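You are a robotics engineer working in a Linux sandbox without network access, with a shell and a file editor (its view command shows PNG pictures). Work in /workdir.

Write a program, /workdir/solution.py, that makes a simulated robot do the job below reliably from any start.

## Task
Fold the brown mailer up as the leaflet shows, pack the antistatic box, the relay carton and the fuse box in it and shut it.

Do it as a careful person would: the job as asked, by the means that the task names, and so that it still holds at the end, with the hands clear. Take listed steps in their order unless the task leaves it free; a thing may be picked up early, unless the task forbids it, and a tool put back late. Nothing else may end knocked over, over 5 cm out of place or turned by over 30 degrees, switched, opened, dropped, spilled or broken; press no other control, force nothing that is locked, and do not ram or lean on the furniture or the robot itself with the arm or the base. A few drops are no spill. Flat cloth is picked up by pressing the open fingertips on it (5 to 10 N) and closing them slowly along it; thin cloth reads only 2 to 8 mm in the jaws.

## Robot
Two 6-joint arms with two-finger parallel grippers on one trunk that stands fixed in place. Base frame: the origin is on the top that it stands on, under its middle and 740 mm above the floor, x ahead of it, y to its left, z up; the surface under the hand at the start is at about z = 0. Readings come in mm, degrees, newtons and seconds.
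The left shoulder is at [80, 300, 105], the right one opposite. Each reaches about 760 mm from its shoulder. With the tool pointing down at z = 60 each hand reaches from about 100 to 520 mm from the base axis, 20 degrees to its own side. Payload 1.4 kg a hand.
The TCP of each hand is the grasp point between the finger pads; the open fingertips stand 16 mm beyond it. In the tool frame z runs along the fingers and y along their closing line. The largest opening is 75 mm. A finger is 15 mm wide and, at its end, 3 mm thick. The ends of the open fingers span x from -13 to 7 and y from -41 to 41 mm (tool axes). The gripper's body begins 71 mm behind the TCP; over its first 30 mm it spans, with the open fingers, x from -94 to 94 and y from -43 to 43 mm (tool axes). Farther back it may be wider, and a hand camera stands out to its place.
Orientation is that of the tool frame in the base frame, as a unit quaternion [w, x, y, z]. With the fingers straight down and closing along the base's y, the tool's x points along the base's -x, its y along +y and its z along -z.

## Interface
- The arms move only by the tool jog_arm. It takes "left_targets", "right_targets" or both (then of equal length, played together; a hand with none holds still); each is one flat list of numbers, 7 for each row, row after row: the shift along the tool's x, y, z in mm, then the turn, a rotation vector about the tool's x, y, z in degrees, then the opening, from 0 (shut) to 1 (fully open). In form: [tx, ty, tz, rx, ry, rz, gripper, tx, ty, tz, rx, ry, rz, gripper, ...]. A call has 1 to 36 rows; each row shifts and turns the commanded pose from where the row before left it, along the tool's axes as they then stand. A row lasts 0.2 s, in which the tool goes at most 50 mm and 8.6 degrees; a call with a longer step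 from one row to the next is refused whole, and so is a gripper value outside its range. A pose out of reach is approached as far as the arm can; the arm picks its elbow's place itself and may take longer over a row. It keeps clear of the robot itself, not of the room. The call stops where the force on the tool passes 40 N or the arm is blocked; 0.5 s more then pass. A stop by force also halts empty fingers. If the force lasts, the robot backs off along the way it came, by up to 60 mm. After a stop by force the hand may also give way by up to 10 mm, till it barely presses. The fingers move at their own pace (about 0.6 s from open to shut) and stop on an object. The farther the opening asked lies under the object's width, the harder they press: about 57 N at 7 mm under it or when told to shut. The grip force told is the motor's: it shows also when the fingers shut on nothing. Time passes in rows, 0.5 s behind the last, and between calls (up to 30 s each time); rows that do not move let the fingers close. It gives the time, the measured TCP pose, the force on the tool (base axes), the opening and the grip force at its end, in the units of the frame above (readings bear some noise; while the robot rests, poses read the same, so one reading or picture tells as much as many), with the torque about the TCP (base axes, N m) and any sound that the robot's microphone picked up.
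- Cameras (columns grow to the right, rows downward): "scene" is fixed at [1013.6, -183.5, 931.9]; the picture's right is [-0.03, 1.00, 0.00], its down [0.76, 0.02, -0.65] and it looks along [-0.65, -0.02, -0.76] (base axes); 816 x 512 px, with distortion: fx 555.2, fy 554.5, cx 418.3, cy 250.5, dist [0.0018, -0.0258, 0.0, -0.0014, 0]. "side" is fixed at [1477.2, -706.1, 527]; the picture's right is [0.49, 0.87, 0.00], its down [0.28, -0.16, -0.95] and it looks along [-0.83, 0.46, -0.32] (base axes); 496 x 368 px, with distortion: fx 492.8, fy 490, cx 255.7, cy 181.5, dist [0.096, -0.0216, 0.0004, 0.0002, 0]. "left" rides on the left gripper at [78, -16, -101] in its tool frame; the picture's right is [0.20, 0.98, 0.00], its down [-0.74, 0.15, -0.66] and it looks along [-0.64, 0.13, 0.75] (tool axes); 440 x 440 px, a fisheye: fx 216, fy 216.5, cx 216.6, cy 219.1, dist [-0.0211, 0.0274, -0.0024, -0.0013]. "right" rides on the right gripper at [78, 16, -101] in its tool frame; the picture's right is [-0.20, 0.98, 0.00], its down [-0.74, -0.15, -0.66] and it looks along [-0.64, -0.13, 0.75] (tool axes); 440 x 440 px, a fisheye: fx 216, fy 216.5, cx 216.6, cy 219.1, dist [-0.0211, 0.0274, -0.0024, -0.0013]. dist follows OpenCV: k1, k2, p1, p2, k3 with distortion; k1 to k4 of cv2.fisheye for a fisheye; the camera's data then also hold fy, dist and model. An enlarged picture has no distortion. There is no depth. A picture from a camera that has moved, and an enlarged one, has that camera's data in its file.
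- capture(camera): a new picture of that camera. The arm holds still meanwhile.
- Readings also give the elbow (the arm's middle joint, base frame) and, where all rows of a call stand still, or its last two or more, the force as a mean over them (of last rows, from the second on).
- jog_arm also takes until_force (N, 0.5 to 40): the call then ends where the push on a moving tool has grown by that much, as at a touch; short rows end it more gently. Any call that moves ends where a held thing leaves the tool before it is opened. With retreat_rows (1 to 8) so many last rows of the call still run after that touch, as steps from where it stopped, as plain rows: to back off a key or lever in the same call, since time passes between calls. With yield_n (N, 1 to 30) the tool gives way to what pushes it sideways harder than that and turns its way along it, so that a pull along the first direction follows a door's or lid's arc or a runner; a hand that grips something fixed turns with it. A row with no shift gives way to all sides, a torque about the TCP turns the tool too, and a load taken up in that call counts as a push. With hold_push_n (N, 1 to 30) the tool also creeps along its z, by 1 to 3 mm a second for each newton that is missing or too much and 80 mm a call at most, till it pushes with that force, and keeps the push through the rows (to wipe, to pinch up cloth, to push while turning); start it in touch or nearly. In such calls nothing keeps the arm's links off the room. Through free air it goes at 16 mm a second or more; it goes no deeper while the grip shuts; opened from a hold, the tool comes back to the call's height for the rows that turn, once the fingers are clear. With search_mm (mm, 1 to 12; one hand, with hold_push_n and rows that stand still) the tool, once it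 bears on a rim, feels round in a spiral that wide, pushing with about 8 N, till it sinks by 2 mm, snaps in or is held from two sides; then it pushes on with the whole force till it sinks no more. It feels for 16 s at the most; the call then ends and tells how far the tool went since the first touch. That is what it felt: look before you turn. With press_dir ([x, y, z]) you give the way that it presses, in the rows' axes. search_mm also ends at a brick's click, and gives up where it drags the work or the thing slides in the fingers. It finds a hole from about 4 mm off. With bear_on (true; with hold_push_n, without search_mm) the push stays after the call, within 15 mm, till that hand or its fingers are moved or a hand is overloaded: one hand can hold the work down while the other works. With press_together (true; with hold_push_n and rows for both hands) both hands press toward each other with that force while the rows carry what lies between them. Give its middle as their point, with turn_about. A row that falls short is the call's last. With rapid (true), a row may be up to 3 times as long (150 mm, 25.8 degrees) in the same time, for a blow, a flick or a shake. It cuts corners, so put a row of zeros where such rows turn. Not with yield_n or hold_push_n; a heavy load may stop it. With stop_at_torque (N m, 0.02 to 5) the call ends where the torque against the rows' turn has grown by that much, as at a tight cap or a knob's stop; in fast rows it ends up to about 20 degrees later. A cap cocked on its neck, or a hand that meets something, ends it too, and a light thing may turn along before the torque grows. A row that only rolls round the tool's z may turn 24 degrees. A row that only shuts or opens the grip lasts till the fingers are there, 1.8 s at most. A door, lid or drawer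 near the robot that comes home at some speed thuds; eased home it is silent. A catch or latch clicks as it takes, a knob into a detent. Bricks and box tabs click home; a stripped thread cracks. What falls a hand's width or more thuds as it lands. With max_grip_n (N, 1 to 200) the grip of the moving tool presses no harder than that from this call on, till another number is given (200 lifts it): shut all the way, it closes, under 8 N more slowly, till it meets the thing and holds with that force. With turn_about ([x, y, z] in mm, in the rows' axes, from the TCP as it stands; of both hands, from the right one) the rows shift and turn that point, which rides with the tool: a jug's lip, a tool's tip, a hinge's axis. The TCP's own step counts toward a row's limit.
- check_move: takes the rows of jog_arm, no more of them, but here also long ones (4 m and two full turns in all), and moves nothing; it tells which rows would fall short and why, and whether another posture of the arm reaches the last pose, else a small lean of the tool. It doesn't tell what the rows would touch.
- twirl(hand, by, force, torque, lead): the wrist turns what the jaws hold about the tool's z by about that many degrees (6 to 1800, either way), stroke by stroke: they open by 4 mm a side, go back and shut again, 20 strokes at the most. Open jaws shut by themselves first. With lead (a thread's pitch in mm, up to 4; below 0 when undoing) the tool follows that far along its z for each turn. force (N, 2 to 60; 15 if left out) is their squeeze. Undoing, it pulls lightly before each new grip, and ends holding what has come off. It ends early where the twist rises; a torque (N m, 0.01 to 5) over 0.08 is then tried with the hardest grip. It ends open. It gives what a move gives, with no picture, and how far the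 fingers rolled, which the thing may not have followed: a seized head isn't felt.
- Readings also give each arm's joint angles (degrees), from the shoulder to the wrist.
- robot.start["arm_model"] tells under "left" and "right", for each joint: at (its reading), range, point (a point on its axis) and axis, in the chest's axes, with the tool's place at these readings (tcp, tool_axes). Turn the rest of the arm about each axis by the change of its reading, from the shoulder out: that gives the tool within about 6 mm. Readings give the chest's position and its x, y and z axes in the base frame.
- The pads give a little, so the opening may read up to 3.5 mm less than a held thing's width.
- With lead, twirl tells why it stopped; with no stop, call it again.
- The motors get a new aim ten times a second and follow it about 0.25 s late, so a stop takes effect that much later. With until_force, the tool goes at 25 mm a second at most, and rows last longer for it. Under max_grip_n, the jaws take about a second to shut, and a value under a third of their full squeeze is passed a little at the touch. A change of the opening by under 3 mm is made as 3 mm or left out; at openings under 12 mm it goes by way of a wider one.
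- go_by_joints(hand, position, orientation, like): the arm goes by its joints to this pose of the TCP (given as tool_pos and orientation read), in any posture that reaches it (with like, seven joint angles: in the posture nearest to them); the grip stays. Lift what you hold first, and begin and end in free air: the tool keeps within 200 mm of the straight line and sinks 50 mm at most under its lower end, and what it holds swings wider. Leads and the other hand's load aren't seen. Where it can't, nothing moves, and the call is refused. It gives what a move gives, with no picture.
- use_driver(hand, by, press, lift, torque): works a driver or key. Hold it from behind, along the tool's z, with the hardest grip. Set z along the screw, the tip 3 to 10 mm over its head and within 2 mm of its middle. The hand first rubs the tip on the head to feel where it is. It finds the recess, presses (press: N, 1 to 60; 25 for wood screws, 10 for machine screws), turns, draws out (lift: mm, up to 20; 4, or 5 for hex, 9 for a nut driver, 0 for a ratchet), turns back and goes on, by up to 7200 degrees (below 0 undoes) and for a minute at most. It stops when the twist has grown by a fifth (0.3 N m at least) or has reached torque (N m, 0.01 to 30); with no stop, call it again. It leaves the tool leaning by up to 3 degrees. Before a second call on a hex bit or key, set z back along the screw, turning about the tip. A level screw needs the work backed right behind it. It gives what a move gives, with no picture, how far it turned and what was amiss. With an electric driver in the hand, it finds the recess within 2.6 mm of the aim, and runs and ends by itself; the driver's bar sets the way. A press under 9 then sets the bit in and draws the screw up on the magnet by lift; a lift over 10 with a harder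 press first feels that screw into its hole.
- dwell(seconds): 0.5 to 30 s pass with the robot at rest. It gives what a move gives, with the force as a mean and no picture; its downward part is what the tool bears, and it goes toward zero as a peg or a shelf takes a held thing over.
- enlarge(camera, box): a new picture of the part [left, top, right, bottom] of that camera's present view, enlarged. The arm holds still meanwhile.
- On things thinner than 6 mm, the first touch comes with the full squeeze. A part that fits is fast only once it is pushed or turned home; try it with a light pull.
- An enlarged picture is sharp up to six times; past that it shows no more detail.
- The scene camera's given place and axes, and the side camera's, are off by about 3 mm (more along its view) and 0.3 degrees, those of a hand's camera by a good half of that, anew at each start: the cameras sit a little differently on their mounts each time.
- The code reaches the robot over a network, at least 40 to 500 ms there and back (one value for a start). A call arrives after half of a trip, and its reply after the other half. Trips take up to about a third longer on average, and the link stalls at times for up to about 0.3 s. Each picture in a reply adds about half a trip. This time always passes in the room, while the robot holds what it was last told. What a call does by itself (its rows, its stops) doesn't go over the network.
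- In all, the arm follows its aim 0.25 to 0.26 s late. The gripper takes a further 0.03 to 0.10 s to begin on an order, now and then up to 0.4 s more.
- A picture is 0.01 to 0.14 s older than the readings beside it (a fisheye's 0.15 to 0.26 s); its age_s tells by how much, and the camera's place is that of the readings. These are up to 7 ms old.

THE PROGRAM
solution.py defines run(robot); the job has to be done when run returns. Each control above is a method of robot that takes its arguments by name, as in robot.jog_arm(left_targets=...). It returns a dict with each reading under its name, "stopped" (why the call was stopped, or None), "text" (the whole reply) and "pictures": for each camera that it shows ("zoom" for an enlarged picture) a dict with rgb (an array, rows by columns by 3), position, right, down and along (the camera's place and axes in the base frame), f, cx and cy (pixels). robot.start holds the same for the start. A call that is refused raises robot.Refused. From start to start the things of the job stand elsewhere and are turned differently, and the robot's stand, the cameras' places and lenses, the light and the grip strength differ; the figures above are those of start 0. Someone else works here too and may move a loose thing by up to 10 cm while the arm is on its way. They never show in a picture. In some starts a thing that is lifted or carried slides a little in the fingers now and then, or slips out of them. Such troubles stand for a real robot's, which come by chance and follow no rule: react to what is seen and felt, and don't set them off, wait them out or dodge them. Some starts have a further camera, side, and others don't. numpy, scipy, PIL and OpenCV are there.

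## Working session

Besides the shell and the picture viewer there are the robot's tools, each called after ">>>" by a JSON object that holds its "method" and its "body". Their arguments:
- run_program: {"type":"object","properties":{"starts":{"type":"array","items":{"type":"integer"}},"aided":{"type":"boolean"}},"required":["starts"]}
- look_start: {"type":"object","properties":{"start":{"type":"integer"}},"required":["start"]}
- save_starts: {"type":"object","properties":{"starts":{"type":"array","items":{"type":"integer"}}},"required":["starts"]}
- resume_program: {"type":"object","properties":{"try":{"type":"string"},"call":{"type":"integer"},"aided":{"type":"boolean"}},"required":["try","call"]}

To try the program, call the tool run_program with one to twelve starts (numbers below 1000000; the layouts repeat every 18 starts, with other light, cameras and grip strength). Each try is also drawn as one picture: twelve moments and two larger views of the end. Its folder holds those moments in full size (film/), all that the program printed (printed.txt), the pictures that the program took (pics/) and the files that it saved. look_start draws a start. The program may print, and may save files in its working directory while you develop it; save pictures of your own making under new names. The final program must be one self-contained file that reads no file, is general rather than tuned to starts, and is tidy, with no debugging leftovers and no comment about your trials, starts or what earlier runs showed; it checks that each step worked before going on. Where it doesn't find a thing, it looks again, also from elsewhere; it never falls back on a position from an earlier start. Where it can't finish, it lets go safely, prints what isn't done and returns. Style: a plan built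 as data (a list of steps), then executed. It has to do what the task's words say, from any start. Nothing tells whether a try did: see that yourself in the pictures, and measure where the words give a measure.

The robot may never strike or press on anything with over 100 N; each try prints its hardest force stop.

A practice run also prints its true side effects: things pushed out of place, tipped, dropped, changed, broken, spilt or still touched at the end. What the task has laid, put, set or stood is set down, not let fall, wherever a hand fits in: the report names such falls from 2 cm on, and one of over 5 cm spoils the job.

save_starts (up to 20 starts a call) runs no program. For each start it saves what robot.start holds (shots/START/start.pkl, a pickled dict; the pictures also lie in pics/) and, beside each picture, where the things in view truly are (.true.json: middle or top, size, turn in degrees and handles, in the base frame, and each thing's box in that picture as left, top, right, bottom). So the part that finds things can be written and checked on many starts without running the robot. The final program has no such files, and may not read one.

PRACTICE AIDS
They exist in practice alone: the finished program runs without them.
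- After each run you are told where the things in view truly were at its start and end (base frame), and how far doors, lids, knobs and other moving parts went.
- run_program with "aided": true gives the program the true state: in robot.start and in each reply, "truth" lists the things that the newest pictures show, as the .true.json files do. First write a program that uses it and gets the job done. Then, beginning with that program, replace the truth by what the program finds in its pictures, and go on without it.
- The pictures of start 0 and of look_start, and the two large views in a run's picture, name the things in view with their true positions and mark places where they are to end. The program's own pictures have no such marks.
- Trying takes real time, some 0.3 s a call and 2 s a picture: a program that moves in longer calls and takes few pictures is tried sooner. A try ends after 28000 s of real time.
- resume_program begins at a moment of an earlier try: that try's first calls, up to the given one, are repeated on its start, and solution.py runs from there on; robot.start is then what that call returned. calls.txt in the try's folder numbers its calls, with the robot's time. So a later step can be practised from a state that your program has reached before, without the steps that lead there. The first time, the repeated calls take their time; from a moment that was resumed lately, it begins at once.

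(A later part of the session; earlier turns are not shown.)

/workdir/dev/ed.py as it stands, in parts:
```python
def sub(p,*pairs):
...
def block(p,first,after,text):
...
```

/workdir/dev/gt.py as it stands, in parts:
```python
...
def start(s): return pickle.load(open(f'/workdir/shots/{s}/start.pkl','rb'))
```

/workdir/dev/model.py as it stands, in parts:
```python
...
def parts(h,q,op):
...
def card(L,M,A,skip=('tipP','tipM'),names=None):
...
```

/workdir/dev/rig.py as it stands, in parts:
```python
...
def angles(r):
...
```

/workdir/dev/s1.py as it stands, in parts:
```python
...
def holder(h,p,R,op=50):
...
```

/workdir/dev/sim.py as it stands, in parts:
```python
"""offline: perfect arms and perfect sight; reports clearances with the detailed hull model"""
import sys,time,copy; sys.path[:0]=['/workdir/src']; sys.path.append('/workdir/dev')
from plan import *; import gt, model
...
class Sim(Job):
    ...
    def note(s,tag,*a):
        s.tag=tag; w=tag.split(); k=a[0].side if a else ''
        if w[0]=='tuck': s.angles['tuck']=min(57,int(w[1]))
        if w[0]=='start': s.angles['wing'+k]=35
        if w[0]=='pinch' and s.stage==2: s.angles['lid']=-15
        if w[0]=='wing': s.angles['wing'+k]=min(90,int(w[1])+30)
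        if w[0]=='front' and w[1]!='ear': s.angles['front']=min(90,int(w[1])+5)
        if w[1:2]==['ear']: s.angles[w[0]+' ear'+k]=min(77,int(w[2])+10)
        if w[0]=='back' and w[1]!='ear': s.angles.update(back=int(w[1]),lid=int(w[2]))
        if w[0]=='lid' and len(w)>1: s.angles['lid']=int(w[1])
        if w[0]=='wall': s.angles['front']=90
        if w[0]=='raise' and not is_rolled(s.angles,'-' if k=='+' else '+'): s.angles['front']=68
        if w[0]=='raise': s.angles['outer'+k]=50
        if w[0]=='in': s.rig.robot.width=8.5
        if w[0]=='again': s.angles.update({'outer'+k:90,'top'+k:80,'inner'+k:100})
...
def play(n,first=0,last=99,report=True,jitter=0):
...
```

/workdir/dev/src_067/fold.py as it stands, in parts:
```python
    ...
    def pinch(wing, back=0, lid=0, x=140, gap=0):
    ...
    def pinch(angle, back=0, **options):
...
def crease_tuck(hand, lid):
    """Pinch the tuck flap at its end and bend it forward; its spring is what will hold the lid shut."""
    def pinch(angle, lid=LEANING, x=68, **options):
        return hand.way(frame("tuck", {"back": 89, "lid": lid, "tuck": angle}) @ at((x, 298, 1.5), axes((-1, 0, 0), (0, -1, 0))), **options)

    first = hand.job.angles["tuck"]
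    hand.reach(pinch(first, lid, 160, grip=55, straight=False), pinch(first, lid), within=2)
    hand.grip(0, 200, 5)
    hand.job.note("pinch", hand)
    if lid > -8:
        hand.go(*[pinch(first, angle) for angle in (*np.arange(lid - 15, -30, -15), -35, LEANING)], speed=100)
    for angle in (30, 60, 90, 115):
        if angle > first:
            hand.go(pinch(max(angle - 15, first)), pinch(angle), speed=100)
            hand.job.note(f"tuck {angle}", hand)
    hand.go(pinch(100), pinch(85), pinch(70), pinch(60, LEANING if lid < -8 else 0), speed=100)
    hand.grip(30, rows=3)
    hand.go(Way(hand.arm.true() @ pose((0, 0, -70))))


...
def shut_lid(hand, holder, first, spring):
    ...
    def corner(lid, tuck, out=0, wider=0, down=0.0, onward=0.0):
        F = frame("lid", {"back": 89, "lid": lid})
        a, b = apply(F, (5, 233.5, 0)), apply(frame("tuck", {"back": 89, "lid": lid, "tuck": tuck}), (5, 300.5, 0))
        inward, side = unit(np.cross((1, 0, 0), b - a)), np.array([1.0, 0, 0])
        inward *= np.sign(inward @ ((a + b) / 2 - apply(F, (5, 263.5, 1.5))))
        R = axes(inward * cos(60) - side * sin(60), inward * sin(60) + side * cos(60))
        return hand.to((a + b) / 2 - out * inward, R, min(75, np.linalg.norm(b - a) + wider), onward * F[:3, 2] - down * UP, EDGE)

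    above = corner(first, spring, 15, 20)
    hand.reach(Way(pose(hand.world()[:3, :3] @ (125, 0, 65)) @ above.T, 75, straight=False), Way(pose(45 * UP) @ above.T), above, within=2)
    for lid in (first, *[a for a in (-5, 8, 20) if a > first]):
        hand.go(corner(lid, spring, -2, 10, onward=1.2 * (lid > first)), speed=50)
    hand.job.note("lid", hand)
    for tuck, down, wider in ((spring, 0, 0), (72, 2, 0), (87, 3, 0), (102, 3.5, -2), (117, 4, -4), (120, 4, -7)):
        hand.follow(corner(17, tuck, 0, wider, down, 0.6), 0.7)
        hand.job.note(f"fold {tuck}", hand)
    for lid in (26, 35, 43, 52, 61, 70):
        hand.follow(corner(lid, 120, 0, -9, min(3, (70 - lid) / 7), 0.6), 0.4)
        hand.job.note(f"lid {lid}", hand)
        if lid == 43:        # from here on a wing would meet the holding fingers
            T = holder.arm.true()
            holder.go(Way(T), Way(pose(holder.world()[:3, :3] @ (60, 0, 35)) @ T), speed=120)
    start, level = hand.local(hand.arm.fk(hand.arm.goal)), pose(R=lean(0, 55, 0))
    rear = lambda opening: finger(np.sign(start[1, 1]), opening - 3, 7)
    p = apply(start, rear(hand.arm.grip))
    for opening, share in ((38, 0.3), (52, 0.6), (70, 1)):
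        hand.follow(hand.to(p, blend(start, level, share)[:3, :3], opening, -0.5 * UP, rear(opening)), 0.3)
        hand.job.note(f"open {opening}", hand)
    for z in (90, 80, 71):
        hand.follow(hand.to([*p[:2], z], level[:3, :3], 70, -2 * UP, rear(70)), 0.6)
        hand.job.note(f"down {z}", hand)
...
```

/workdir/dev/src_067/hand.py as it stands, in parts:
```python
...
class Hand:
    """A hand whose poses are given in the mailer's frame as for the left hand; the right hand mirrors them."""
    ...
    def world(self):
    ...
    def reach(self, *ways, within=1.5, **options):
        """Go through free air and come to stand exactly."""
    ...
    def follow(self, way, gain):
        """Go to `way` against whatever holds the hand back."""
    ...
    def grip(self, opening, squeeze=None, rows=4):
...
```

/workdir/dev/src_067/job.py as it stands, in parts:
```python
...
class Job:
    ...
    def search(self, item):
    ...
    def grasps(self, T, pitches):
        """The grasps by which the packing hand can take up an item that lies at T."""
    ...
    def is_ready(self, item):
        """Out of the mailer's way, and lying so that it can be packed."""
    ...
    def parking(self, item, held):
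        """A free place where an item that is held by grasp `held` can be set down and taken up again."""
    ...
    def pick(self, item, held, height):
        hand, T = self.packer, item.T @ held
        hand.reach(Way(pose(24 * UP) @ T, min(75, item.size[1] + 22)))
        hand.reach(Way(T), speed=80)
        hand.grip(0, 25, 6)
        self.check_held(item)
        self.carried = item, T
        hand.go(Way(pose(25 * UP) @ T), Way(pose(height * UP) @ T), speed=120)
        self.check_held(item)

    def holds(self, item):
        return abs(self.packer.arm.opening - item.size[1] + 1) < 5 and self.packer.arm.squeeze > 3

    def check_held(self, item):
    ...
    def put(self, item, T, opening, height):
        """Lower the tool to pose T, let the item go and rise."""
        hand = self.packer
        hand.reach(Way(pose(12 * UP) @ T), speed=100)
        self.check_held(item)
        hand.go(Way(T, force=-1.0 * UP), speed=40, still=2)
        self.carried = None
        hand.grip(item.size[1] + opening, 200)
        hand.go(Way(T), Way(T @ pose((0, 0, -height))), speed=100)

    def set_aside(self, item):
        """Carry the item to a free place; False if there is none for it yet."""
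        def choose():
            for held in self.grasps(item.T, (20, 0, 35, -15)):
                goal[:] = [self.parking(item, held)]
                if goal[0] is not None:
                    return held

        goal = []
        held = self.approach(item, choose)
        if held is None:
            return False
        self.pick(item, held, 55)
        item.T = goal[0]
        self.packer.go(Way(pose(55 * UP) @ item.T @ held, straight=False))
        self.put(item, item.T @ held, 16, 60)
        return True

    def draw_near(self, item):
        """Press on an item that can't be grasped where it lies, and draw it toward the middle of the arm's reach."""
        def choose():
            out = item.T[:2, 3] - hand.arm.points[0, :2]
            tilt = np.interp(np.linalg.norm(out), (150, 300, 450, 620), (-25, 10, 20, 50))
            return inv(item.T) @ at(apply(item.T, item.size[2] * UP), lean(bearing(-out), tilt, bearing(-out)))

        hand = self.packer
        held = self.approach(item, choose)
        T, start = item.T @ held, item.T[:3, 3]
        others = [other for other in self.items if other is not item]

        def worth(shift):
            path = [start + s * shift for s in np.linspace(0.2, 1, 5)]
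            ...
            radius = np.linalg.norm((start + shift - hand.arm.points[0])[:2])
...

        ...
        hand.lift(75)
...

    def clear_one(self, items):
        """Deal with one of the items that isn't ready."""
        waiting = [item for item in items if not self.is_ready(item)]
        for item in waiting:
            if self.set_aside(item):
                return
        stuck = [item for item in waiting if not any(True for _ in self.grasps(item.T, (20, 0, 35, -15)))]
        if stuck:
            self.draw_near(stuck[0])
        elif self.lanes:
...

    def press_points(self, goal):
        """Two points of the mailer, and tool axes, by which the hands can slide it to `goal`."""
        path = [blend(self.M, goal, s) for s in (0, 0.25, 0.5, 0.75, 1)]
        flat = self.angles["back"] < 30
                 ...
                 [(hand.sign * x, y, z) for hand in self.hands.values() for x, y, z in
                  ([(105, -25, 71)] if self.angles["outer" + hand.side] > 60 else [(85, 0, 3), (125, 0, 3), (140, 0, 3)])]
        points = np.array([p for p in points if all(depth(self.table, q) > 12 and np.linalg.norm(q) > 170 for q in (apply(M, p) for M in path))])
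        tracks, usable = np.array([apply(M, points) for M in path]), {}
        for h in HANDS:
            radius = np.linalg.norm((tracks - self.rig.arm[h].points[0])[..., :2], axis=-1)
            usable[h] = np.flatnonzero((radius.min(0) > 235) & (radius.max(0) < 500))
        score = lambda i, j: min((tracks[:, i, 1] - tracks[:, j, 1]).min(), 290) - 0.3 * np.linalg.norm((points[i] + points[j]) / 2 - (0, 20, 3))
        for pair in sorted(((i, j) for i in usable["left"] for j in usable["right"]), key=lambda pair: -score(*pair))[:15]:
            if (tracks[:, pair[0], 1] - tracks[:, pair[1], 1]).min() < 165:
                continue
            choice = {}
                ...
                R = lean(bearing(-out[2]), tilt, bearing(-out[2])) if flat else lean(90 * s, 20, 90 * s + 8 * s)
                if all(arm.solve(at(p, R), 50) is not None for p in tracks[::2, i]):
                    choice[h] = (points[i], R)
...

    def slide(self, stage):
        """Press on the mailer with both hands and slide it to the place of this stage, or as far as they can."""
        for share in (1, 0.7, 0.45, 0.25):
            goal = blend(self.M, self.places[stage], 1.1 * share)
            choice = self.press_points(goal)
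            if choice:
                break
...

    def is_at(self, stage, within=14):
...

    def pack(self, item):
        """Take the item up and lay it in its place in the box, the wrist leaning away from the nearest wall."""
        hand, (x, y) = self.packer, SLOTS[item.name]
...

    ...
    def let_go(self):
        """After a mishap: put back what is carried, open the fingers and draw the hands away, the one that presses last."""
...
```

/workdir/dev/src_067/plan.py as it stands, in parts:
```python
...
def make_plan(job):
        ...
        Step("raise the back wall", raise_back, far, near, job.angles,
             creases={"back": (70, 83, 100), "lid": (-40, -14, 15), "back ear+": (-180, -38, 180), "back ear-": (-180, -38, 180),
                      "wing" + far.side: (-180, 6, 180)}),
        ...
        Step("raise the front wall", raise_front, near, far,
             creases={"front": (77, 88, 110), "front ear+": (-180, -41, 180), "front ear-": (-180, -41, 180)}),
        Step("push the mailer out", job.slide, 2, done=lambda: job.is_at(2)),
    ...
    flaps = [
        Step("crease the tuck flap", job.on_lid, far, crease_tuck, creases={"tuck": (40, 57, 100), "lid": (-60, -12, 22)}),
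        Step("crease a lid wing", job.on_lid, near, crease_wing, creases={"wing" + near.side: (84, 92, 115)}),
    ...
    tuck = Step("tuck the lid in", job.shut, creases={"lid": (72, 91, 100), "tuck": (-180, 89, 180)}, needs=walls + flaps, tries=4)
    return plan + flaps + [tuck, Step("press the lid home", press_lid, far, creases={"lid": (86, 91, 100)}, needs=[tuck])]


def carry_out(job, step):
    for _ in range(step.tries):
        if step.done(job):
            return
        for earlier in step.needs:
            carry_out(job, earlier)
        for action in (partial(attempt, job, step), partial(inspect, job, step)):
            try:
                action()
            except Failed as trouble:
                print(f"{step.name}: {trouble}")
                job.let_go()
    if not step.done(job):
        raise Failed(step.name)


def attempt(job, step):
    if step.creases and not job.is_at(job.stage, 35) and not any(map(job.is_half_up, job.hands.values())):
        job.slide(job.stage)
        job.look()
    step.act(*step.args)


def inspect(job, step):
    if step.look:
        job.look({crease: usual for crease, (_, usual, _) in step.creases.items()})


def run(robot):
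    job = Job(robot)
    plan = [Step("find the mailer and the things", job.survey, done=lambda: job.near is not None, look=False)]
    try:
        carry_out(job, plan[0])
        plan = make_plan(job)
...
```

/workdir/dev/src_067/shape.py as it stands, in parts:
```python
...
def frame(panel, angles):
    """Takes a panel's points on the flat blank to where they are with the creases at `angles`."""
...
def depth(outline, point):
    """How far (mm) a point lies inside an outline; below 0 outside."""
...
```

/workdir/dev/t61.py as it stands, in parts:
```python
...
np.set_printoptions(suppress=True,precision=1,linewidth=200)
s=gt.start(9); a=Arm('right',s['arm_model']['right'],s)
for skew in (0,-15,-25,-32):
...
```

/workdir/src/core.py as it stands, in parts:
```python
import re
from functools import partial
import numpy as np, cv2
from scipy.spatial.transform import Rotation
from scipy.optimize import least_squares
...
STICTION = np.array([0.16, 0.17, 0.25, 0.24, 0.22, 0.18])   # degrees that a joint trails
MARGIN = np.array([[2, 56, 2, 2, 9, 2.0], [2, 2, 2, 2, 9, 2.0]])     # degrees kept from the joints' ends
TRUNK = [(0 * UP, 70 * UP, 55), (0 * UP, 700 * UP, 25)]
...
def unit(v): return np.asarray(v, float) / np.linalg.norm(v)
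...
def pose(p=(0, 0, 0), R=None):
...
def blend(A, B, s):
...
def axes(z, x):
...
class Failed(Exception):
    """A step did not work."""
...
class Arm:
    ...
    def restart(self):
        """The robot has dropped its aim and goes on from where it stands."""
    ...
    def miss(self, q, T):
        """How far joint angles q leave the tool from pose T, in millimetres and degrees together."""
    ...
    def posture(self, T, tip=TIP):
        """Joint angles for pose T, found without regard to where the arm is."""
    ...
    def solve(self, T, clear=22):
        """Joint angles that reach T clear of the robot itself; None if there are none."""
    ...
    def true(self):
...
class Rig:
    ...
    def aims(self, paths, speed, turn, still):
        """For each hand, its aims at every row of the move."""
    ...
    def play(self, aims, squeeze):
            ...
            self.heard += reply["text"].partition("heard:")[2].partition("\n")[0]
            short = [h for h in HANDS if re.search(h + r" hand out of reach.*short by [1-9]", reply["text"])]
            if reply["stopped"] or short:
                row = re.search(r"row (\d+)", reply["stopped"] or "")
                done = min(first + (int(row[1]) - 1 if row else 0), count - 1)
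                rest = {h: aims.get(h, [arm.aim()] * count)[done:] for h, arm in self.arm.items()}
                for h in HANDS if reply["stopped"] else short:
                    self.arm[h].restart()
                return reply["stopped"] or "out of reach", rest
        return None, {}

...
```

```bash
cd /workdir; export OMP_NUM_THREADS=1 OPENBLAS_NUM_THREADS=1; cat dev/ed.py; cat > /tmp/e1.py <<'E'
import sys; sys.path.insert(0,'/workdir/dev')
from ed import *
sub('core',
('''MARGIN = np.array([[2, 56, 2, 2, 9, 2.0],''','''MARGIN = np.array([[2, 56, 20, 2, 9, 2.0],'''),
('''            short = [h for h in HANDS if re.search(h + r" hand out of reach.*short by [1-9]", reply["text"])]
            if reply["stopped"] or short:
                row = re.search(r"row (\\d+)", reply["stopped"] or "")
                done = min(first + (int(row[1]) - 1 if row else 0), count - 1)
                rest = {h: aims.get(h, [arm.aim()] * count)[done:] for h, arm in self.arm.items()}
                for h in HANDS if reply["stopped"] else short:
                    self.arm[h].restart()
                return reply["stopped"] or "out of reach", rest
''','''            if reply["stopped"]:
                row = re.search(r"row (\\d+)", reply["stopped"])
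                done = min(first + (int(row[1]) - 1 if row else 0), count - 1)
                rest = {h: aims.get(h, [arm.aim()] * count)[done:] for h, arm in self.arm.items()}
                for arm in self.arm.values():
                    arm.restart()
                return reply["stopped"], rest
            for h, short in re.findall(r"(left|right) hand out of reach.*?short by (\\d+)", reply["text"]):
                self.arm[h].adrift = True
                if int(short) > 8:
                    raise Failed(f"the {h} hand can't reach")
'''))
sub('fold',
('''    for angle in (30, 60, 90, 115):
        if angle > first:
''','''    for angle in (30, 60, 90, 112, np.interp(first, (30, 45, 60), (130, 146, 138))):
        if angle > first:
'''),
('''    hand.go(pinch(100), pinch(85), pinch(70), pinch(60, LEANING if lid < -8 else 0), speed=100)
''','''    hand.go(pinch(115), pinch(100), pinch(85), pinch(66, LEANING if lid < -8 else 0), speed=100)
'''),
('''        a, b = apply(F, (5, 233.5, 0)), apply(''','''        a = apply(F, (5, np.interp(tuck, (75, 105), (226.5, 233.5)), 0))
        b = apply('''),
('''    above = corner(first, spring, 15, 20)
''','''    above, forward = corner(first, spring, 15, 20), np.clip(first + 20, 23, 34)      # leaning forward, the lid resists the fold
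'''),
('''    for lid in (first, *[a for a in (-5, 8, 20) if a > first]):
''','''    for lid in (first, *[a for a in (-5, 10, forward + 3) if a > first]):
'''),
('''((spring, 0, 0), (72, 2, 0), (87, 3, 0), (102, 3.5, -2), (117, 4, -4), (120, 4, -7)):
        hand.follow(corner(17, tuck, 0, wider, down, 0.6), 0.7)
        hand.job.note(f"fold {tuck}", hand)
    for lid in (26, 35, 43, 52, 61, 70):
        hand.follow(corner(lid, 120, 0, -9, min(3, (70 - lid) / 7), 0.6), 0.4)
        hand.job.note(f"lid {lid}", hand)
        if lid == 43:        # from here on a wing would meet the holding fingers
            T = holder.arm.true()
            holder.go(Way(T), Way(pose(holder.world()[:3, :3] @ (60, 0, 35)) @ T), speed=120)
''','''((spring, 0, 0), (max(76, spring + 5), 2, 0), (89, 3, 0), (103, 3.5, -2), (117, 4, -4), (120, 4, -7)):
        hand.follow(corner(forward, tuck, 0, wider, down, 0.6), 0.7)
        hand.job.note(f"fold {tuck:.0f}", hand)
    if hand.lag()[2] < -4:
        raise Failed("the finger has slipped off the tuck flap")
    for lid in ((forward + 43) / 2, 43):
        hand.follow(corner(lid, 120, 0, -9, 3, 0.6), 0.3)
        hand.job.note(f"lid {lid:.0f}", hand)
    hand.arm.trim *= 0.5         # from here on a wing would meet the holding fingers, and a hard push would slide the box
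    hand.go(corner(43, 120, 0, -9, 2.5, 0.6))
    T = holder.arm.true()
    holder.go(Way(T), Way(pose(holder.world()[:3, :3] @ (60, 0, 35)) @ T), speed=120)
    for lid, down, gain in ((52, 2, 0), (61, 1.3, 0.15), (70, 0.5, 0.4)):
        hand.follow(corner(lid, 120, 0, -9, down, 0.6), gain)
        hand.job.note(f"lid {lid}", hand)
'''))
block('job','    def draw_near(self, item):','    def press_points(self, goal):','''    def clear_one(self, items):
        """Set aside one of the items that isn't ready."""
        if any(self.set_aside(item) for item in items if not self.is_ready(item)):
            return
        if not self.lanes:
            raise Failed("a thing can't be taken up, or there is no free place for it")
        self.lanes = ()

''')
sub('job',
('''        hand.reach(Way(pose(24 * UP) @ T, min(75, item.size[1] + 22)))
        hand.reach(Way(T), speed=80)
        hand.grip(0, 25, 6)
        self.check_held(item)
''','''        width = item.size[1] / held[1, 1] ** 2           # more than the item's own where it is taken askew
        hand.reach(Way(pose(24 * UP) @ T, min(75, width + 22)))
        hand.reach(Way(T), speed=80)
        if hand.grip(0, 25, 6) > width + 4:
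            raise Failed(f"the {item.name} lies crooked in the fingers")
        self.check_held(item)
'''),
('''        return abs(self.packer.arm.opening - item.size[1] + 1) < 5 and''','''        return self.packer.arm.opening > item.size[1] - 6 and'''),
('''        hand.grip(item.size[1] + opening, 200)
''','''        hand.grip(min(75, max(item.size[1], hand.arm.opening) + opening), 200)
'''),
('''        """Carry the item to a free place; False if there is none for it yet."""
        def choose():
            for held in self.grasps(item.T, (20, 0, 35, -15)):
                goal[:] = [self.parking(item, held)]
                if goal[0] is not None:
                    return held
''','''        """Carry the item to a free place, taking it askew if it can't be reached otherwise; False if there is no way yet."""
        def choose():
            for skew in (place(0, 0, angle) for angle in (0, 13, -13, 26, -26)):
                for held in self.grasps(item.T @ skew, (20, 0, 35, -15, 43)):
                    goal[:] = [self.parking(item, skew @ held)]
                    if goal[0] is not None:
                        return skew @ held
'''),
('''    def press_points(self, goal):
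        """Two points of the mailer, and tool axes, by which the hands can slide it to `goal`."""
''','''    def press_points(self, goal, daring):
        """Two points of the mailer, and tool axes, by which the hands can slide it to `goal`; `daring` (mm) narrows the margins."""
'''),
('''                  ([(105, -25, 71)] if self.angles["outer" + hand.side] > 60 else [(85, 0, 3), (125, 0, 3), (140, 0, 3)])]
        points = np.array([p for p in points if all(depth(self.table, q) > 12 and np.linalg.norm(q) > 170 for q in (apply(M, p) for M in path))])
''','''                  ([(105, -25, 71), (105, -45, 71), (105, 15, 71)] if self.angles["outer" + hand.side] > 60 else
                   [(85, 0, 3), (125, 0, 3), (140, 0, 3), (85, -25, 3), (140, -35, 3)])]
        points = np.reshape([p for p in points if all(depth(self.table, q) > 12 - daring / 4 and np.linalg.norm(q) > 170 - daring
                                                      for q in (apply(M, p) for M in path))], (-1, 3))
'''),
('''(radius.min(0) > 235) & (radius.max(0) < 500))''','''(radius.min(0) > 235 - 1.5 * daring) & (radius.max(0) < 500 + daring))'''),
('''.min() < 165:
''','''.min() < 165 - daring / 2:
'''),
('''arm.solve(at(p, R), 50) is not None''','''arm.solve(at(p, R), 50 - daring / 2) is not None'''),
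('''        for share in (1, 0.7, 0.45, 0.25):
            goal = blend(self.M, self.places[stage], 1.1 * share)
            choice = self.press_points(goal)
''','''        for daring, share in product((0, 40), (1, 0.7, 0.45, 0.25)):
            goal = blend(self.M, self.places[stage], 1.1 * share)
            choice = self.press_points(goal, daring)
'''),
('''    def pack(self, item):
''','''    def has_strayed(self):
        """Whether the mailer ought to be slid back to its place, and can be."""
        closed = all(map(self.is_locked, self.hands.values()))
        return not self.is_at(self.stage, 50 if closed else 35) and not any(map(self.is_half_up, self.hands.values()))

    def pack(self, item):
'''))
sub('core',('''from functools import partial
''','''from functools import partial
from itertools import product
'''))
sub('plan',('''creases={"tuck": (40, 57, 100), "lid"''','''creases={"tuck": (58, 65, 100), "lid"'''),
('''creases={"lid": (86, 91, 100)}''','''creases={"lid": (83, 91, 100)}'''))
block('plan','def carry_out(job, step):','def run(robot):','''def carry_out(job, step):
    for _ in range(step.tries):
        if step.done(job):
            return
        for earlier in step.needs:
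            carry_out(job, earlier)
        if step.creases and job.has_strayed():
            attempt(job, step, job.slide, job.stage)
            inspect(job, step, {})
        attempt(job, step, step.act, *step.args)
        if step.look:
            inspect(job, step, {crease: usual for crease, (_, usual, _) in step.creases.items()})
    if not step.done(job):
        raise Failed(step.name)


def attempt(job, step, action, *args):
    """Whether the action goes through; if it doesn't, the hands let go."""
    try:
        action(*args)
        return True
    except Failed as trouble:
        print(f"{step.name}: {trouble}")
        job.let_go()
        return False


def inspect(job, step, expected):
    if not any(attempt(job, step, job.look, expected) for _ in range(3)):
        raise Failed(step.name)


''')
E
python3 /tmp/e1.py; sed -i "s/s.angles\['tuck'\]=min(57,int(w\[1\]))/s.angles['tuck']=min(65,float(w[1]))/" dev/sim.py; (python3 dev/sim.py 9 0 0 > /tmp/s9.txt 2>&1 &) ; python3 dev/sim.py 1 22 26 2>&1 | cut -c1-170; cat /tmp/s9.txt | cut -c1-170
```

```text
def sub(p,*pairs):
    p='/workdir/src/'+p+'.py'; s=open(p).read()
    for a,b in pairs:
        assert s.count(a)==1,(p,s.count(a),a)
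        s=s.replace(a,b)
    open(p,'w').write(s)
def block(p,first,after,text):
    p='/workdir/src/'+p+'.py'; s=open(p).read(); a=s.index(first); b=s.index(after,a+1) if after else len(s)
    open(p,'w').write(s[:a]+text+s[b:])
22 crease the tuck flap t=745
  [395 tuck 112] r  card(-6, rail/wing-)@4/4
  [396 tuck 130.0] r  card(-5, rail/wing-)@1/12
  [398 tuck 130.0] r  off 8deg 1mm q=[  4. -21. 141. -12.  11.  31.]
  [401 tuck 130.0] l FREE off 5deg 0mm q=[-11.  22.  76.  86.  45. -11.]
23 crease a lid wing t=778
  [411 start] l  card(-1, finger/wing+)@3/3
  [414 wing 105] l  card(-8, finger/wing+)@4/4
  [415 wing 135] l  card(-8, finger/wing+)@1/1
  [416 wing 135] l  card(-8, finger/wing+)@1/6
  [417 pinch] l  card(-8, finger/wing+)@1/4
  [418 pinch] l  card(-5, finger/wing+)@1/9 off 9deg 1mm q=[ -17.  -16.  131.   76.   25. -116.]
  [421 pinch] l FREE off 5deg 0mm q=[-11.  22.  76.  86.  45. -11.]
24 crease a lid wing t=822
  [434 wing 105] r  card(-8, finger/wing-)@4/4
  [435 wing 135] r  card(-8, finger/wing-)@1/1
  [436 wing 135] r  card(-8, finger/wing-)@1/6
  [437 pinch] r  card(-8, finger/wing-)@1/4
  [438 pinch] r  card(-4, finger/wing-)@1/9
  [441 pinch] l FREE off 5deg 0mm q=[-11.  22.  76.  86.  45. -11.]
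25 tuck the lid in t=866
  [446 rim] r  card(-5, finger/tuck)@4/4
  [447 rim] r  card(-13, rail/tuck)@4/4
  [448 rim] r  card(-13, rail/tuck)@1/4
  [449 lid] r  card(-13, rail/tuck)@1/3
  [450 fold 65] r  card(-13, rail/tuck)@1/4
  [451 fold 76] r  card(-13, rail/tuck)@3/3
  [452 fold 89] r  card(-13, rail/tuck)@1/3
  [453 fold 103] r  card(-3, finger/tuck)@1/3
  [456 lid 33] r  card(-11, finger/tuck)@3/4
  [457 lid 43] r  card(-6, finger/tuck)@1/1
  [459 lid 43] r  card(-13, finger/tuck)@3/3
  [460 lid 52] r  card(-13, finger/tuck)@3/3
  [461 lid 61] r  card(-12, finger/tuck)@3/3
  [462 lid 70] r  card(-7, finger/tuck)@1/4
  [463 open 38] r  card(-2, finger/tuck)@1/4
  [465 open 70] r  card(-2, finger/lid)@3/4
  [466 down 90] r  card(-6, finger/lid)@3/3
  [467 down 80] r  card(-7, finger/lid)@1/2
  [468 down 71] r  card(-7, finger/lid)@1/5
  [469 down 71] r  card(-7, finger/lid)@1/4
  [471 down 71] l FREE off 5deg 0mm q=[-11.  22.  76.  86.  45. -11.]
26 press the lid home t=917
  [2 ] l FREE off 18deg 2mm q=[-3. 31. 82. 86. 51. 48.]
  [2 ] r FREE off 15deg 1mm q=[ 1. 32. 80. 86. 49. 51.]
0 set the things aside t=11
```

```bash
cd /workdir; export OMP_NUM_THREADS=1 OPENBLAS_NUM_THREADS=1; cat > dev/t62.py <<'E'
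import sys; sys.path[:0]=['/workdir/src','/workdir/dev']
from plan import *; import gt, model
np.set_printoptions(suppress=True,precision=1,linewidth=200)
OLD=lambda A:{k.replace('front ear','fear').replace('back ear','bear'):v for k,v in A.items()}
s=gt.start(1); a=Arm('right',s['arm_model']['right'],s)
class J: pass
j=J(); j.rig=J(); j.rig.arm={'right':a}; j.M=place(365,35,90); hand=Hand(j,'right')
A0=dict.fromkeys(PANELS,0.0); A0.update(back=89,front=89)
for k in '+-': A0.update({'outer'+k:90,'top'+k:84,'inner'+k:95,'front ear'+k:90,'back ear'+k:90,'wing'+k:92})
def corner(lid, tuck, out=0, wider=0,ya=None):
        F = frame("lid", {"back": 89, "lid": lid})
        a = apply(F, (5, ya or np.interp(tuck, (75, 105), (226.5, 233.5)), 0))
        b = apply(frame("tuck", {"back": 89, "lid": lid, "tuck": tuck}), (5, 300.5, 0))
        inward, side = unit(np.cross((1, 0, 0), b - a)), np.array([1.0, 0, 0])
        inward *= np.sign(inward @ ((a + b) / 2 - apply(F, (5, 263.5, 1.5))))
        R = axes(inward * cos(60) - side * sin(60), inward * sin(60) + side * cos(60))
        return hand.to((a + b) / 2 - out * inward, R, min(75, np.linalg.norm(b - a) + wider), None, EDGE)
for lid,tuck,out,wider,ya in ((-15,55,15,20,233.5),(-15,65,15,20,None),(-15,65,-2,10,None),(20,55,-2,10,233.5),(26,65,-2,10,None),(37,65,-2,10,None),(23,76,0,0,None),(23,89,0,0,None),(23,103,0,-2,None),(23,120,0,-7,None),(34,76,0,0,None),(34,120,0,-7,None)):
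    w=corner(lid,tuck,out,wider,ya); q=a.posture(w.T); A=dict(A0,lid=lid,tuck=tuck)
    print(lid,tuck,round(w.grip),q,round(a.miss(q,w.T),1),model.card(model.parts('right',q,w.grip),j.M,OLD(A),skip=('tipP','tipM')),model.own(model.parts('right',q,w.grip)))
for k in '+-': A0['wing'+k]=5
for x in (68,75):
  for angle,lid in ((115,-15),(130,-15),(130,-7),(146,-15)):
    w=hand.way(frame("tuck", {"back": 89, "lid": lid, "tuck": angle}) @ at((x, 298, 1.5), axes((-1, 0, 0), (0, -1, 0)))); q=a.posture(w.T)
    print(x,angle,q,round(a.miss(q,w.T),1),model.card(model.parts('right',q,2),j.M,OLD(dict(A0,lid=lid,tuck=angle)),skip=('tipP','tipM')),model.own(model.parts('right',q,2)))
E
python3 dev/t62.py; cat /tmp/s9.txt | cut -c1-170
```

```text
-15 55 75 [ 70.3 -25.6 153.3 -30.4  99.5 -76.1] 0.0 (18, 'finger/lid') (73, 'pitch/foot')
-15 65 75 [ 69.1 -25.1 152.9 -29.5  98.  -74.5] 0.0 (16, 'finger/lid') (74, 'pitch/foot')
-15 65 74 [ 65.1 -22.5 152.8 -32.1  94.  -75. ] 0.0 (8, 'finger/tuck') (76, 'pitch/foot')
20 55 71 [ 44.  -11.  125.9  -0.4  66.6 -54.8] 0.0 (8, 'finger/tuck') (148, 'pitch/foot')
26 65 74 [ 40.7  -6.3 121.2   3.9  61.2 -51.2] 0.0 (8, 'finger/tuck') (163, 'pitch/foot')
37 65 74 [ 36.1   1.5 112.7  11.   53.7 -47.1] 0.0 (8, 'finger/tuck') (171, 'finger/upper')
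23 76 60 [ 40.8  -6.6 120.1   6.4  60.5 -49.4] 0.0 (7, 'finger/tuck') (165, 'pitch/foot')
23 89 53 [ 38.6  -3.1 114.3  13.2  55.6 -45.1] 0.0 (6, 'finger/lid') (165, 'finger/upper')
23 103 43 [ 36.1   1.8 107.1  21.5  49.5 -40.3] 0.0 (5, 'finger/lid') (157, 'finger/upper')
23 120 30 [ 33.8   7.1 100.5  29.2  43.4 -35.9] 0.0 (1, 'finger/lid') (158, 'finger/upper')
34 76 60 [ 36.1   1.4 111.4  13.6  52.8 -45.6] 0.0 (7, 'finger/tuck') (170, 'finger/upper')
34 120 30 [ 30.4  16.8  90.6  37.4  36.7 -34.3] 0.0 (1, 'finger/lid') (155, 'finger/upper')
68 115 [ 16.8   6.4 145.1 -61.5  16.8  99. ] 0.0 (0, 'finger/tuck') (99, 'cam/upper')
68 130 [ 17.1  10.  147.9 -67.9  17.1 114. ] 0.0 (-7, 'rail/wing-') (95, 'cam/upper')
68 130 [ 16.3  10.7 144.5 -59.4  16.2 116. ] 1.7 (-6, 'rail/wing-') (97, 'cam/upper')
68 146 [ 17.4   6.1 148.5 -51.2  16.9 116. ] 4.2 (-5, 'rail/wing-') (98, 'cam/upper')
75 115 [ 15.5   6.  145.5 -61.5  15.5  99. ] 0.0 (1, 'rail/wing-') (95, 'cam/upper')
75 130 [ 15.8   9.6 148.4 -68.   15.8 114. ] 0.0 (-1, 'finger/wing-') (90, 'cam/upper')
75 130 [ 15.   10.4 145.  -59.6  14.9 116. ] 1.6 (-1, 'finger/wing-') (91, 'cam/upper')
75 146 [ 16.1   5.9 149.1 -51.5  15.6 116. ] 3.9 (-5, 'finger/wing-') (92, 'cam/upper')
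  [2 ] l FREE off 18deg 2mm q=[-3. 31. 82. 86. 51. 48.]
  [2 ] r FREE off 15deg 1mm q=[ 1. 32. 80. 86. 49. 51.]
0 set the things aside t=11
```

```bash
cd /workdir; export OMP_NUM_THREADS=1 OPENBLAS_NUM_THREADS=1; sed -i 's/def pinch(angle, lid=LEANING, x=68, \*\*options):/def pinch(angle, lid=LEANING, **options):/; s/@ at((x, 298, 1.5), axes((-1, 0, 0), (0, -1, 0))), \*\*options)/@ at((73, 298, 1.5), axes((-1, 0, 0), (0, -1, 0))), **options)/' src/fold.py; grep -n "298" src/fold.py; cat > dev/t63.py <<'E'
import sys; sys.path[:0]=['/workdir/src','/workdir/dev']
from sim import *
pick=Sim.pick
def p(s,item,held,h): print('   pick',item.name[:4],item.T[:2,3],'skew',round(np.degrees(np.arccos(min(1,abs(held[1,1]))))),'pitch',round(np.degrees(np.arccos(-held[2,2]))),end=';'); pick(s,item,held,h)
Sim.pick=p
for n in map(int,sys.argv[2:]):
    t=time.time(); print(n,end='')
    try: j=play(n,0,0,False,float(sys.argv[1])); print(' ->',[i.T[:2,3].round() for i in j.items],len(j.lanes),round(time.time()-t))
    except Failed as e: print(' FAILED',e)
E
(python3 dev/t63.py 3 0 1 2 3 4 5 6 7 8 > /tmp/a.txt 2>&1 &); python3 dev/t63.py 3 9 10 11 12 13 14 15 16 17; sleep 20; cat /tmp/a.txt
```

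```text
244:        return hand.way(frame("tuck", {"back": 89, "lid": lid, "tuck": angle}) @ at((73, 298, 1.5), axes((-1, 0, 0), (0, -1, 0))), **options)
9   pick anti [ 543.1 -203.3] skew 0 pitch 20;   pick rela [ 660.2 -412.5] skew 26 pitch 43; -> [array([ 272., -564.]), array([ 192., -484.]), array([ 405., -397.])] 5 5
10   pick anti [ 239.4 -129.7] skew 0 pitch 20;   pick rela [384.8  -8.4] skew 0 pitch 20;   pick fuse [ 418.1 -121.6] skew 0 pitch 20; -> [array([ 280., -324.]), array([ 392., -332.]), array([ 312., -260.])] 5 4
11   pick anti [ 264.9 -256.2] skew 0 pitch 20;   pick rela [ 513.1 -121.6] skew 0 pitch 20;   pick fuse [ 602.  -186.7] skew 0 pitch 35; -> [array([ 280., -556.]), array([ 200., -476.]), array([ 296., -468.])] 5 5
12   pick anti [ 362.8 -236.9] skew 0 pitch 20;   pick rela [203.  -49.8] skew 0 pitch 20;   pick fuse [345.5 -79.3] skew 0 pitch 20; -> [array([ 272., -324.]), array([ 376., -332.]), array([ 288., -260.])] 5 4
13   pick anti [ 315.  -332.2] skew 0 pitch 20;   pick rela [ 559.1 -167.4] skew 0 pitch 20; -> [array([ 280., -548.]), array([ 192., -460.]), array([ 407., -396.])] 5 3
14   pick anti [ 301.6 -185.9] skew 0 pitch 20;   pick rela [394.1  -4.2] skew 0 pitch 20;   pick fuse [135.9 -87.1] skew 0 pitch 20; -> [array([ 280., -316.]), array([ 384., -324.]), array([ 184., -172.])] 0 5
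15   pick anti [ 330.1 -178.1] skew 0 pitch 20;   pick rela [138.6 -41.6] skew 0 pitch 20;   pick fuse [ 216.1 -153.1] skew 0 pitch 20; -> [array([ 272., -324.]), array([ 376., -332.]), array([ 288., -260.])] 5 4
16   pick anti [87.1 89.1] skew 0 pitch 0;   pick rela [ 377.  -148.2] skew 0 pitch 20;   pick fuse [439.3 -39.9] skew 0 pitch 20; -> [array([ 272., -324.]), array([ 376., -332.]), array([ 288., -260.])] 5 4
17   pick anti [ 358.8 -271.9] skew 0 pitch 20;   pick rela [412.9 -85. ] skew 0 pitch 20;   pick fuse [127.9 -35.8] skew 0 pitch 0; -> [array([ 288., -332.]), array([ 392., -340.]), array([ 256., -260.])] 5 4
0   pick rela [ 515.7 -113.6] skew 0 pitch 20;   pick fuse [ 451.9 -297.4] skew 0 pitch 20; -> [array([ 564., -447.]), array([ 280., -548.]), array([ 208., -476.])] 5 4
1   pick anti [123.  -80.4] skew 0 pitch 20;   pick rela [ 326.4 -204.4] skew 0 pitch 20;   pick fuse [411.  -92.4] skew 0 pitch 20; -> [array([ 288., -324.]), array([ 392., -324.]), array([ 432., -260.])] 5 5
2   pick anti [ 375.3 -199. ] skew 0 pitch 20;   pick rela [ 248.6 -227.7] skew 0 pitch 0;   pick fuse [316.9 -94.6] skew 0 pitch 20; -> [array([ 216., -380.]), array([ 328., -388.]), array([ 264., -300.])] 5 5
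3   pick anti [ 393.1 -226.5] skew 0 pitch 20;   pick rela [ 249.2 -113.3] skew 0 pitch 20;   pick fuse [349.4 -56.1] skew 0 pitch 20; -> [array([ 288., -332.]), array([ 392., -340.]), array([ 256., -260.])] 5 4
4   pick anti [ 575.7 -265.6] skew 13 pitch 43;   pick rela [ 349. -316.] skew 0 pitch 20;   pick fuse [ 489.9 -124.4] skew 0 pitch 20; -> [array([ 272., -556.]), array([ 184., -468.]), array([ 272., -468.])] 5 3
5   pick anti [ 491.3 -238.7] skew 0 pitch 20;   pick rela [ 596.8 -317. ] skew 13 pitch 35;   pick fuse [ 453.9 -349.7] skew 0 pitch 20; -> [array([ 264., -564.]), array([ 320., -476.]), array([ 336., -636.])] 5 4
6   pick anti [ 195.  -180.7] skew 0 pitch 20;   pick rela [ 361.2 -258.8] skew 0 pitch 20;   pick fuse [ 288.7 -141.7] skew 0 pitch 20; -> [array([ 272., -324.]), array([ 384., -332.]), array([ 288., -260.])] 5 3
7   pick anti [ 413. -249.] skew 0 pitch 20;   pick rela [148.9  24.9] skew 0 pitch 20; -> [array([ 312., -332.]), array([ 416., -332.]), array([ 300., -256.])] 5 3
8   pick anti [ 574.2 -246.9] skew 13 pitch 35;   pick rela [ 346.  -273.2] skew 0 pitch 20; -> [array([ 272., -556.]), array([ 192., -476.]), array([ 466., -425.])] 5 4
```

```bash
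cd /workdir; export OMP_NUM_THREADS=1 OPENBLAS_NUM_THREADS=1; (python3 dev/sim.py 4 99 99 > /tmp/a.txt 2>&1 &); python3 dev/sim.py 1 99 99 2>&1 | tail -5; sleep 5; tail -5 /tmp/a.txt; for s in 42 43 44 45 46 47 48 49 50 51 52 53; do echo "== $s: $(awk '/^#/{if(n>1)printf "%s x%d; ",k,n; k=$1; n=0} /^ look/{n++} END{if(n>1)printf "%s x%d",k,n}' runs/067_start$s/out.txt)"; grep -vE '^( |#|END)' runs/067_start$s/out.txt | cut -c1-110 | sort | uniq -c; done
```

```text
    ~~~~~~^^^^^^^^^^^^^^^^^^^^^^^^^^^^^^^^^^^^^^^^^^^^^^^^^^^^^
  File "/workdir/src/fold.py", line 247, in crease_tuck
    hand.reach(pinch(first, lid, 160, grip=55, straight=False), pinch(first, lid), within=2)
               ~~~~~^^^^^^^^^^^^^^^^^^^^^^^^^^^^^^^^^^^^^^^^^^
TypeError: crease_tuck.<locals>.pinch() takes from 1 to 2 positional arguments but 3 were given
    ~~~~~~^^^^^^^^^^^^^^^^^^^^^^^^^^^^^^^^^^^^^^^^^^^^^^^^^^^^^
  File "/workdir/src/fold.py", line 247, in crease_tuck
    hand.reach(pinch(first, lid, 160, grip=55, straight=False), pinch(first, lid), within=2)
               ~~~~~^^^^^^^^^^^^^^^^^^^^^^^^^^^^^^^^^^^^^^^^^^
TypeError: crease_tuck.<locals>.pinch() takes from 1 to 2 positional arguments but 3 were given
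== 42: #1 x2; #5 x2; #16 x2; #25 x9
      1 FAILED tuck the lid in
      1 pry up a lid wing: the arm stopped: out of reach
      1 pry up a side panel: the arm stopped: out of reach
== 43: #1 x2; #5 x2; #6 x2; #25 x7
      1 FAILED tuck the lid in
      1 pry up the front wall: the arm stopped: out of reach
== 44: #1 x2; #5 x2; #25 x4
      1 FAILED crease the tuck flap
      3 crease the tuck flap: the hands can't slide the mailer from where it lies
== 45: #20 x5
      1 FAILED pack the relay carton
== 46: 
== 47: #1 x2; #5 x2; 
      1 pry up the front wall: the arm stopped: out of reach
== 48: #1 x2; #5 x2; #12 x2; #25 x7
      1 FAILED tuck the lid in
== 49: #1 x2; #3 x3
      1 FAILED pry up a lid wing
      2 pry up a lid wing: the arm stopped: out of reach
      1 pry up a lid wing: the move was refused: row 1 steps farther than a row can; nothing moved
== 50: #1 x2; #25 x3; 
      2 tuck the lid in: the move was refused: row 1 steps farther than a row can; nothing moved
== 51: #1 x2; 
      1 pry up the front wall: the arm stopped: out of reach
== 52: #1 x2; #5 x2; #8 x3
      1 FAILED push the mailer out
      3 push the mailer out: the hands can't slide the mailer from where it lies
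      1 raise the front wall: the arm stopped: out of reach
      1 raise the front wall: the arm stopped: stopped in row 23 (left hand): the arm was blocked (hand on something o
== 53: 
```

```bash
cd /workdir; export OMP_NUM_THREADS=1 OPENBLAS_NUM_THREADS=1; cat > /tmp/e2.py <<'E'
import sys; sys.path.insert(0,'/workdir/dev')
from ed import *
sub('fold',('def pinch(angle, lid=LEANING, **options):\n        return hand.way(frame("tuck"','def pinch(angle, lid=LEANING, x=73, **options):\n        return hand.way(frame("tuck"'),('at((73, 298, 1.5)','at((x, 298, 1.5)'))
E
python3 /tmp/e2.py; (python3 dev/sim.py 4 99 99 > /tmp/a.txt 2>&1 &); python3 dev/sim.py 1 99 99 2>&1 | tail -5; sleep 5; tail -5 /tmp/a.txt
cat > dev/t64.py <<'E'
import sys; sys.path[:0]=['/workdir/src','/workdir/dev']
from sim import *
for n,stage,state,Ms in ((16,2,dict(back=85,lid=-15,front=86),[(218,34,107),(200,0,70),(230,100,120),(420,90,70)]),(8,2,{'back':89,'lid':-15,'front':89,'outer+':90,'outer-':90},[(393,-23,83),(400,-80,110),(300,-20,70),(430,-35,90)])):
    j=play(n,0,0,False); j.angles.update(state); print(n,j.table.round().tolist())
    for M in Ms:
        j.M=place(*M)
        for daring,share in product((0,40),(1,.7,.45,.25)):
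            c=j.press_points(blend(j.M,j.places[stage],1.1*share),daring)
            if c: break
        print(' ',M,daring,share,c and [c[h][0] for h in HANDS])
E
python3 dev/t64.py
```

```text
16 [[-244.0, -368.0], [492.0, -368.0], [492.0, 888.0], [-244.0, 888.0]]
  (218, 34, 107) 0 1 [array([ 85, -25,   3]), array([-140,    0,    3])]
  (200, 0, 70) 0 1 [array([140,   0,   3]), array([-85, -25,   3])]
  (230, 100, 120) 40 1 [array([ 85, -25,   3]), array([-140,    0,    3])]
  (420, 90, 70) 0 1 [array([140,   0,   3]), array([-140,  -35,    3])]
8 [[-650.0, 94.0], [230.0, -786.0], [748.0, -268.0], [-132.0, 612.0]]
  (393, -23, 83) 40 1 [array([105,  15,  71]), array([-105,   15,   71])]
  (400, -80, 110) 0 1 [array([105,  15,  71]), array([-105,   15,   71])]
  (300, -20, 70) 0 1 [array([105,  15,  71]), array([-105,  -25,   71])]
  (430, -35, 90) 40 0.25 None
```

```bash
cd /workdir; export OMP_NUM_THREADS=1 OPENBLAS_NUM_THREADS=1; cat > /tmp/e3.py <<'E'
import sys; sys.path.insert(0,'/workdir/dev')
from ed import *
sub('job',('[(105, -25, 71), (105, -45, 71), (105, 15, 71)] if','[(105, y, 71) for y in (-45, -25, daring - 25)] if'))
E
python3 /tmp/e3.py; python3 dev/t64.py | tail -5; cp -r src dev/src_069; printf "import sys; sys.path.insert(0,'/workdir/dev')\nfrom tap import *\ndef run(robot): go(robot,aid=False)\n" > solution.py
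```

```text
8 [[-650.0, 94.0], [230.0, -786.0], [748.0, -268.0], [-132.0, 612.0]]
  (393, -23, 83) 40 1 [array([105,  15,  71]), array([-105,   15,   71])]
  (400, -80, 110) 0 0.7 [array([105, -25,  71]), array([-105,  -25,   71])]
  (300, -20, 70) 0 1 [array([105, -25,  71]), array([-105,  -45,   71])]
  (430, -35, 90) 40 0.25 None
```

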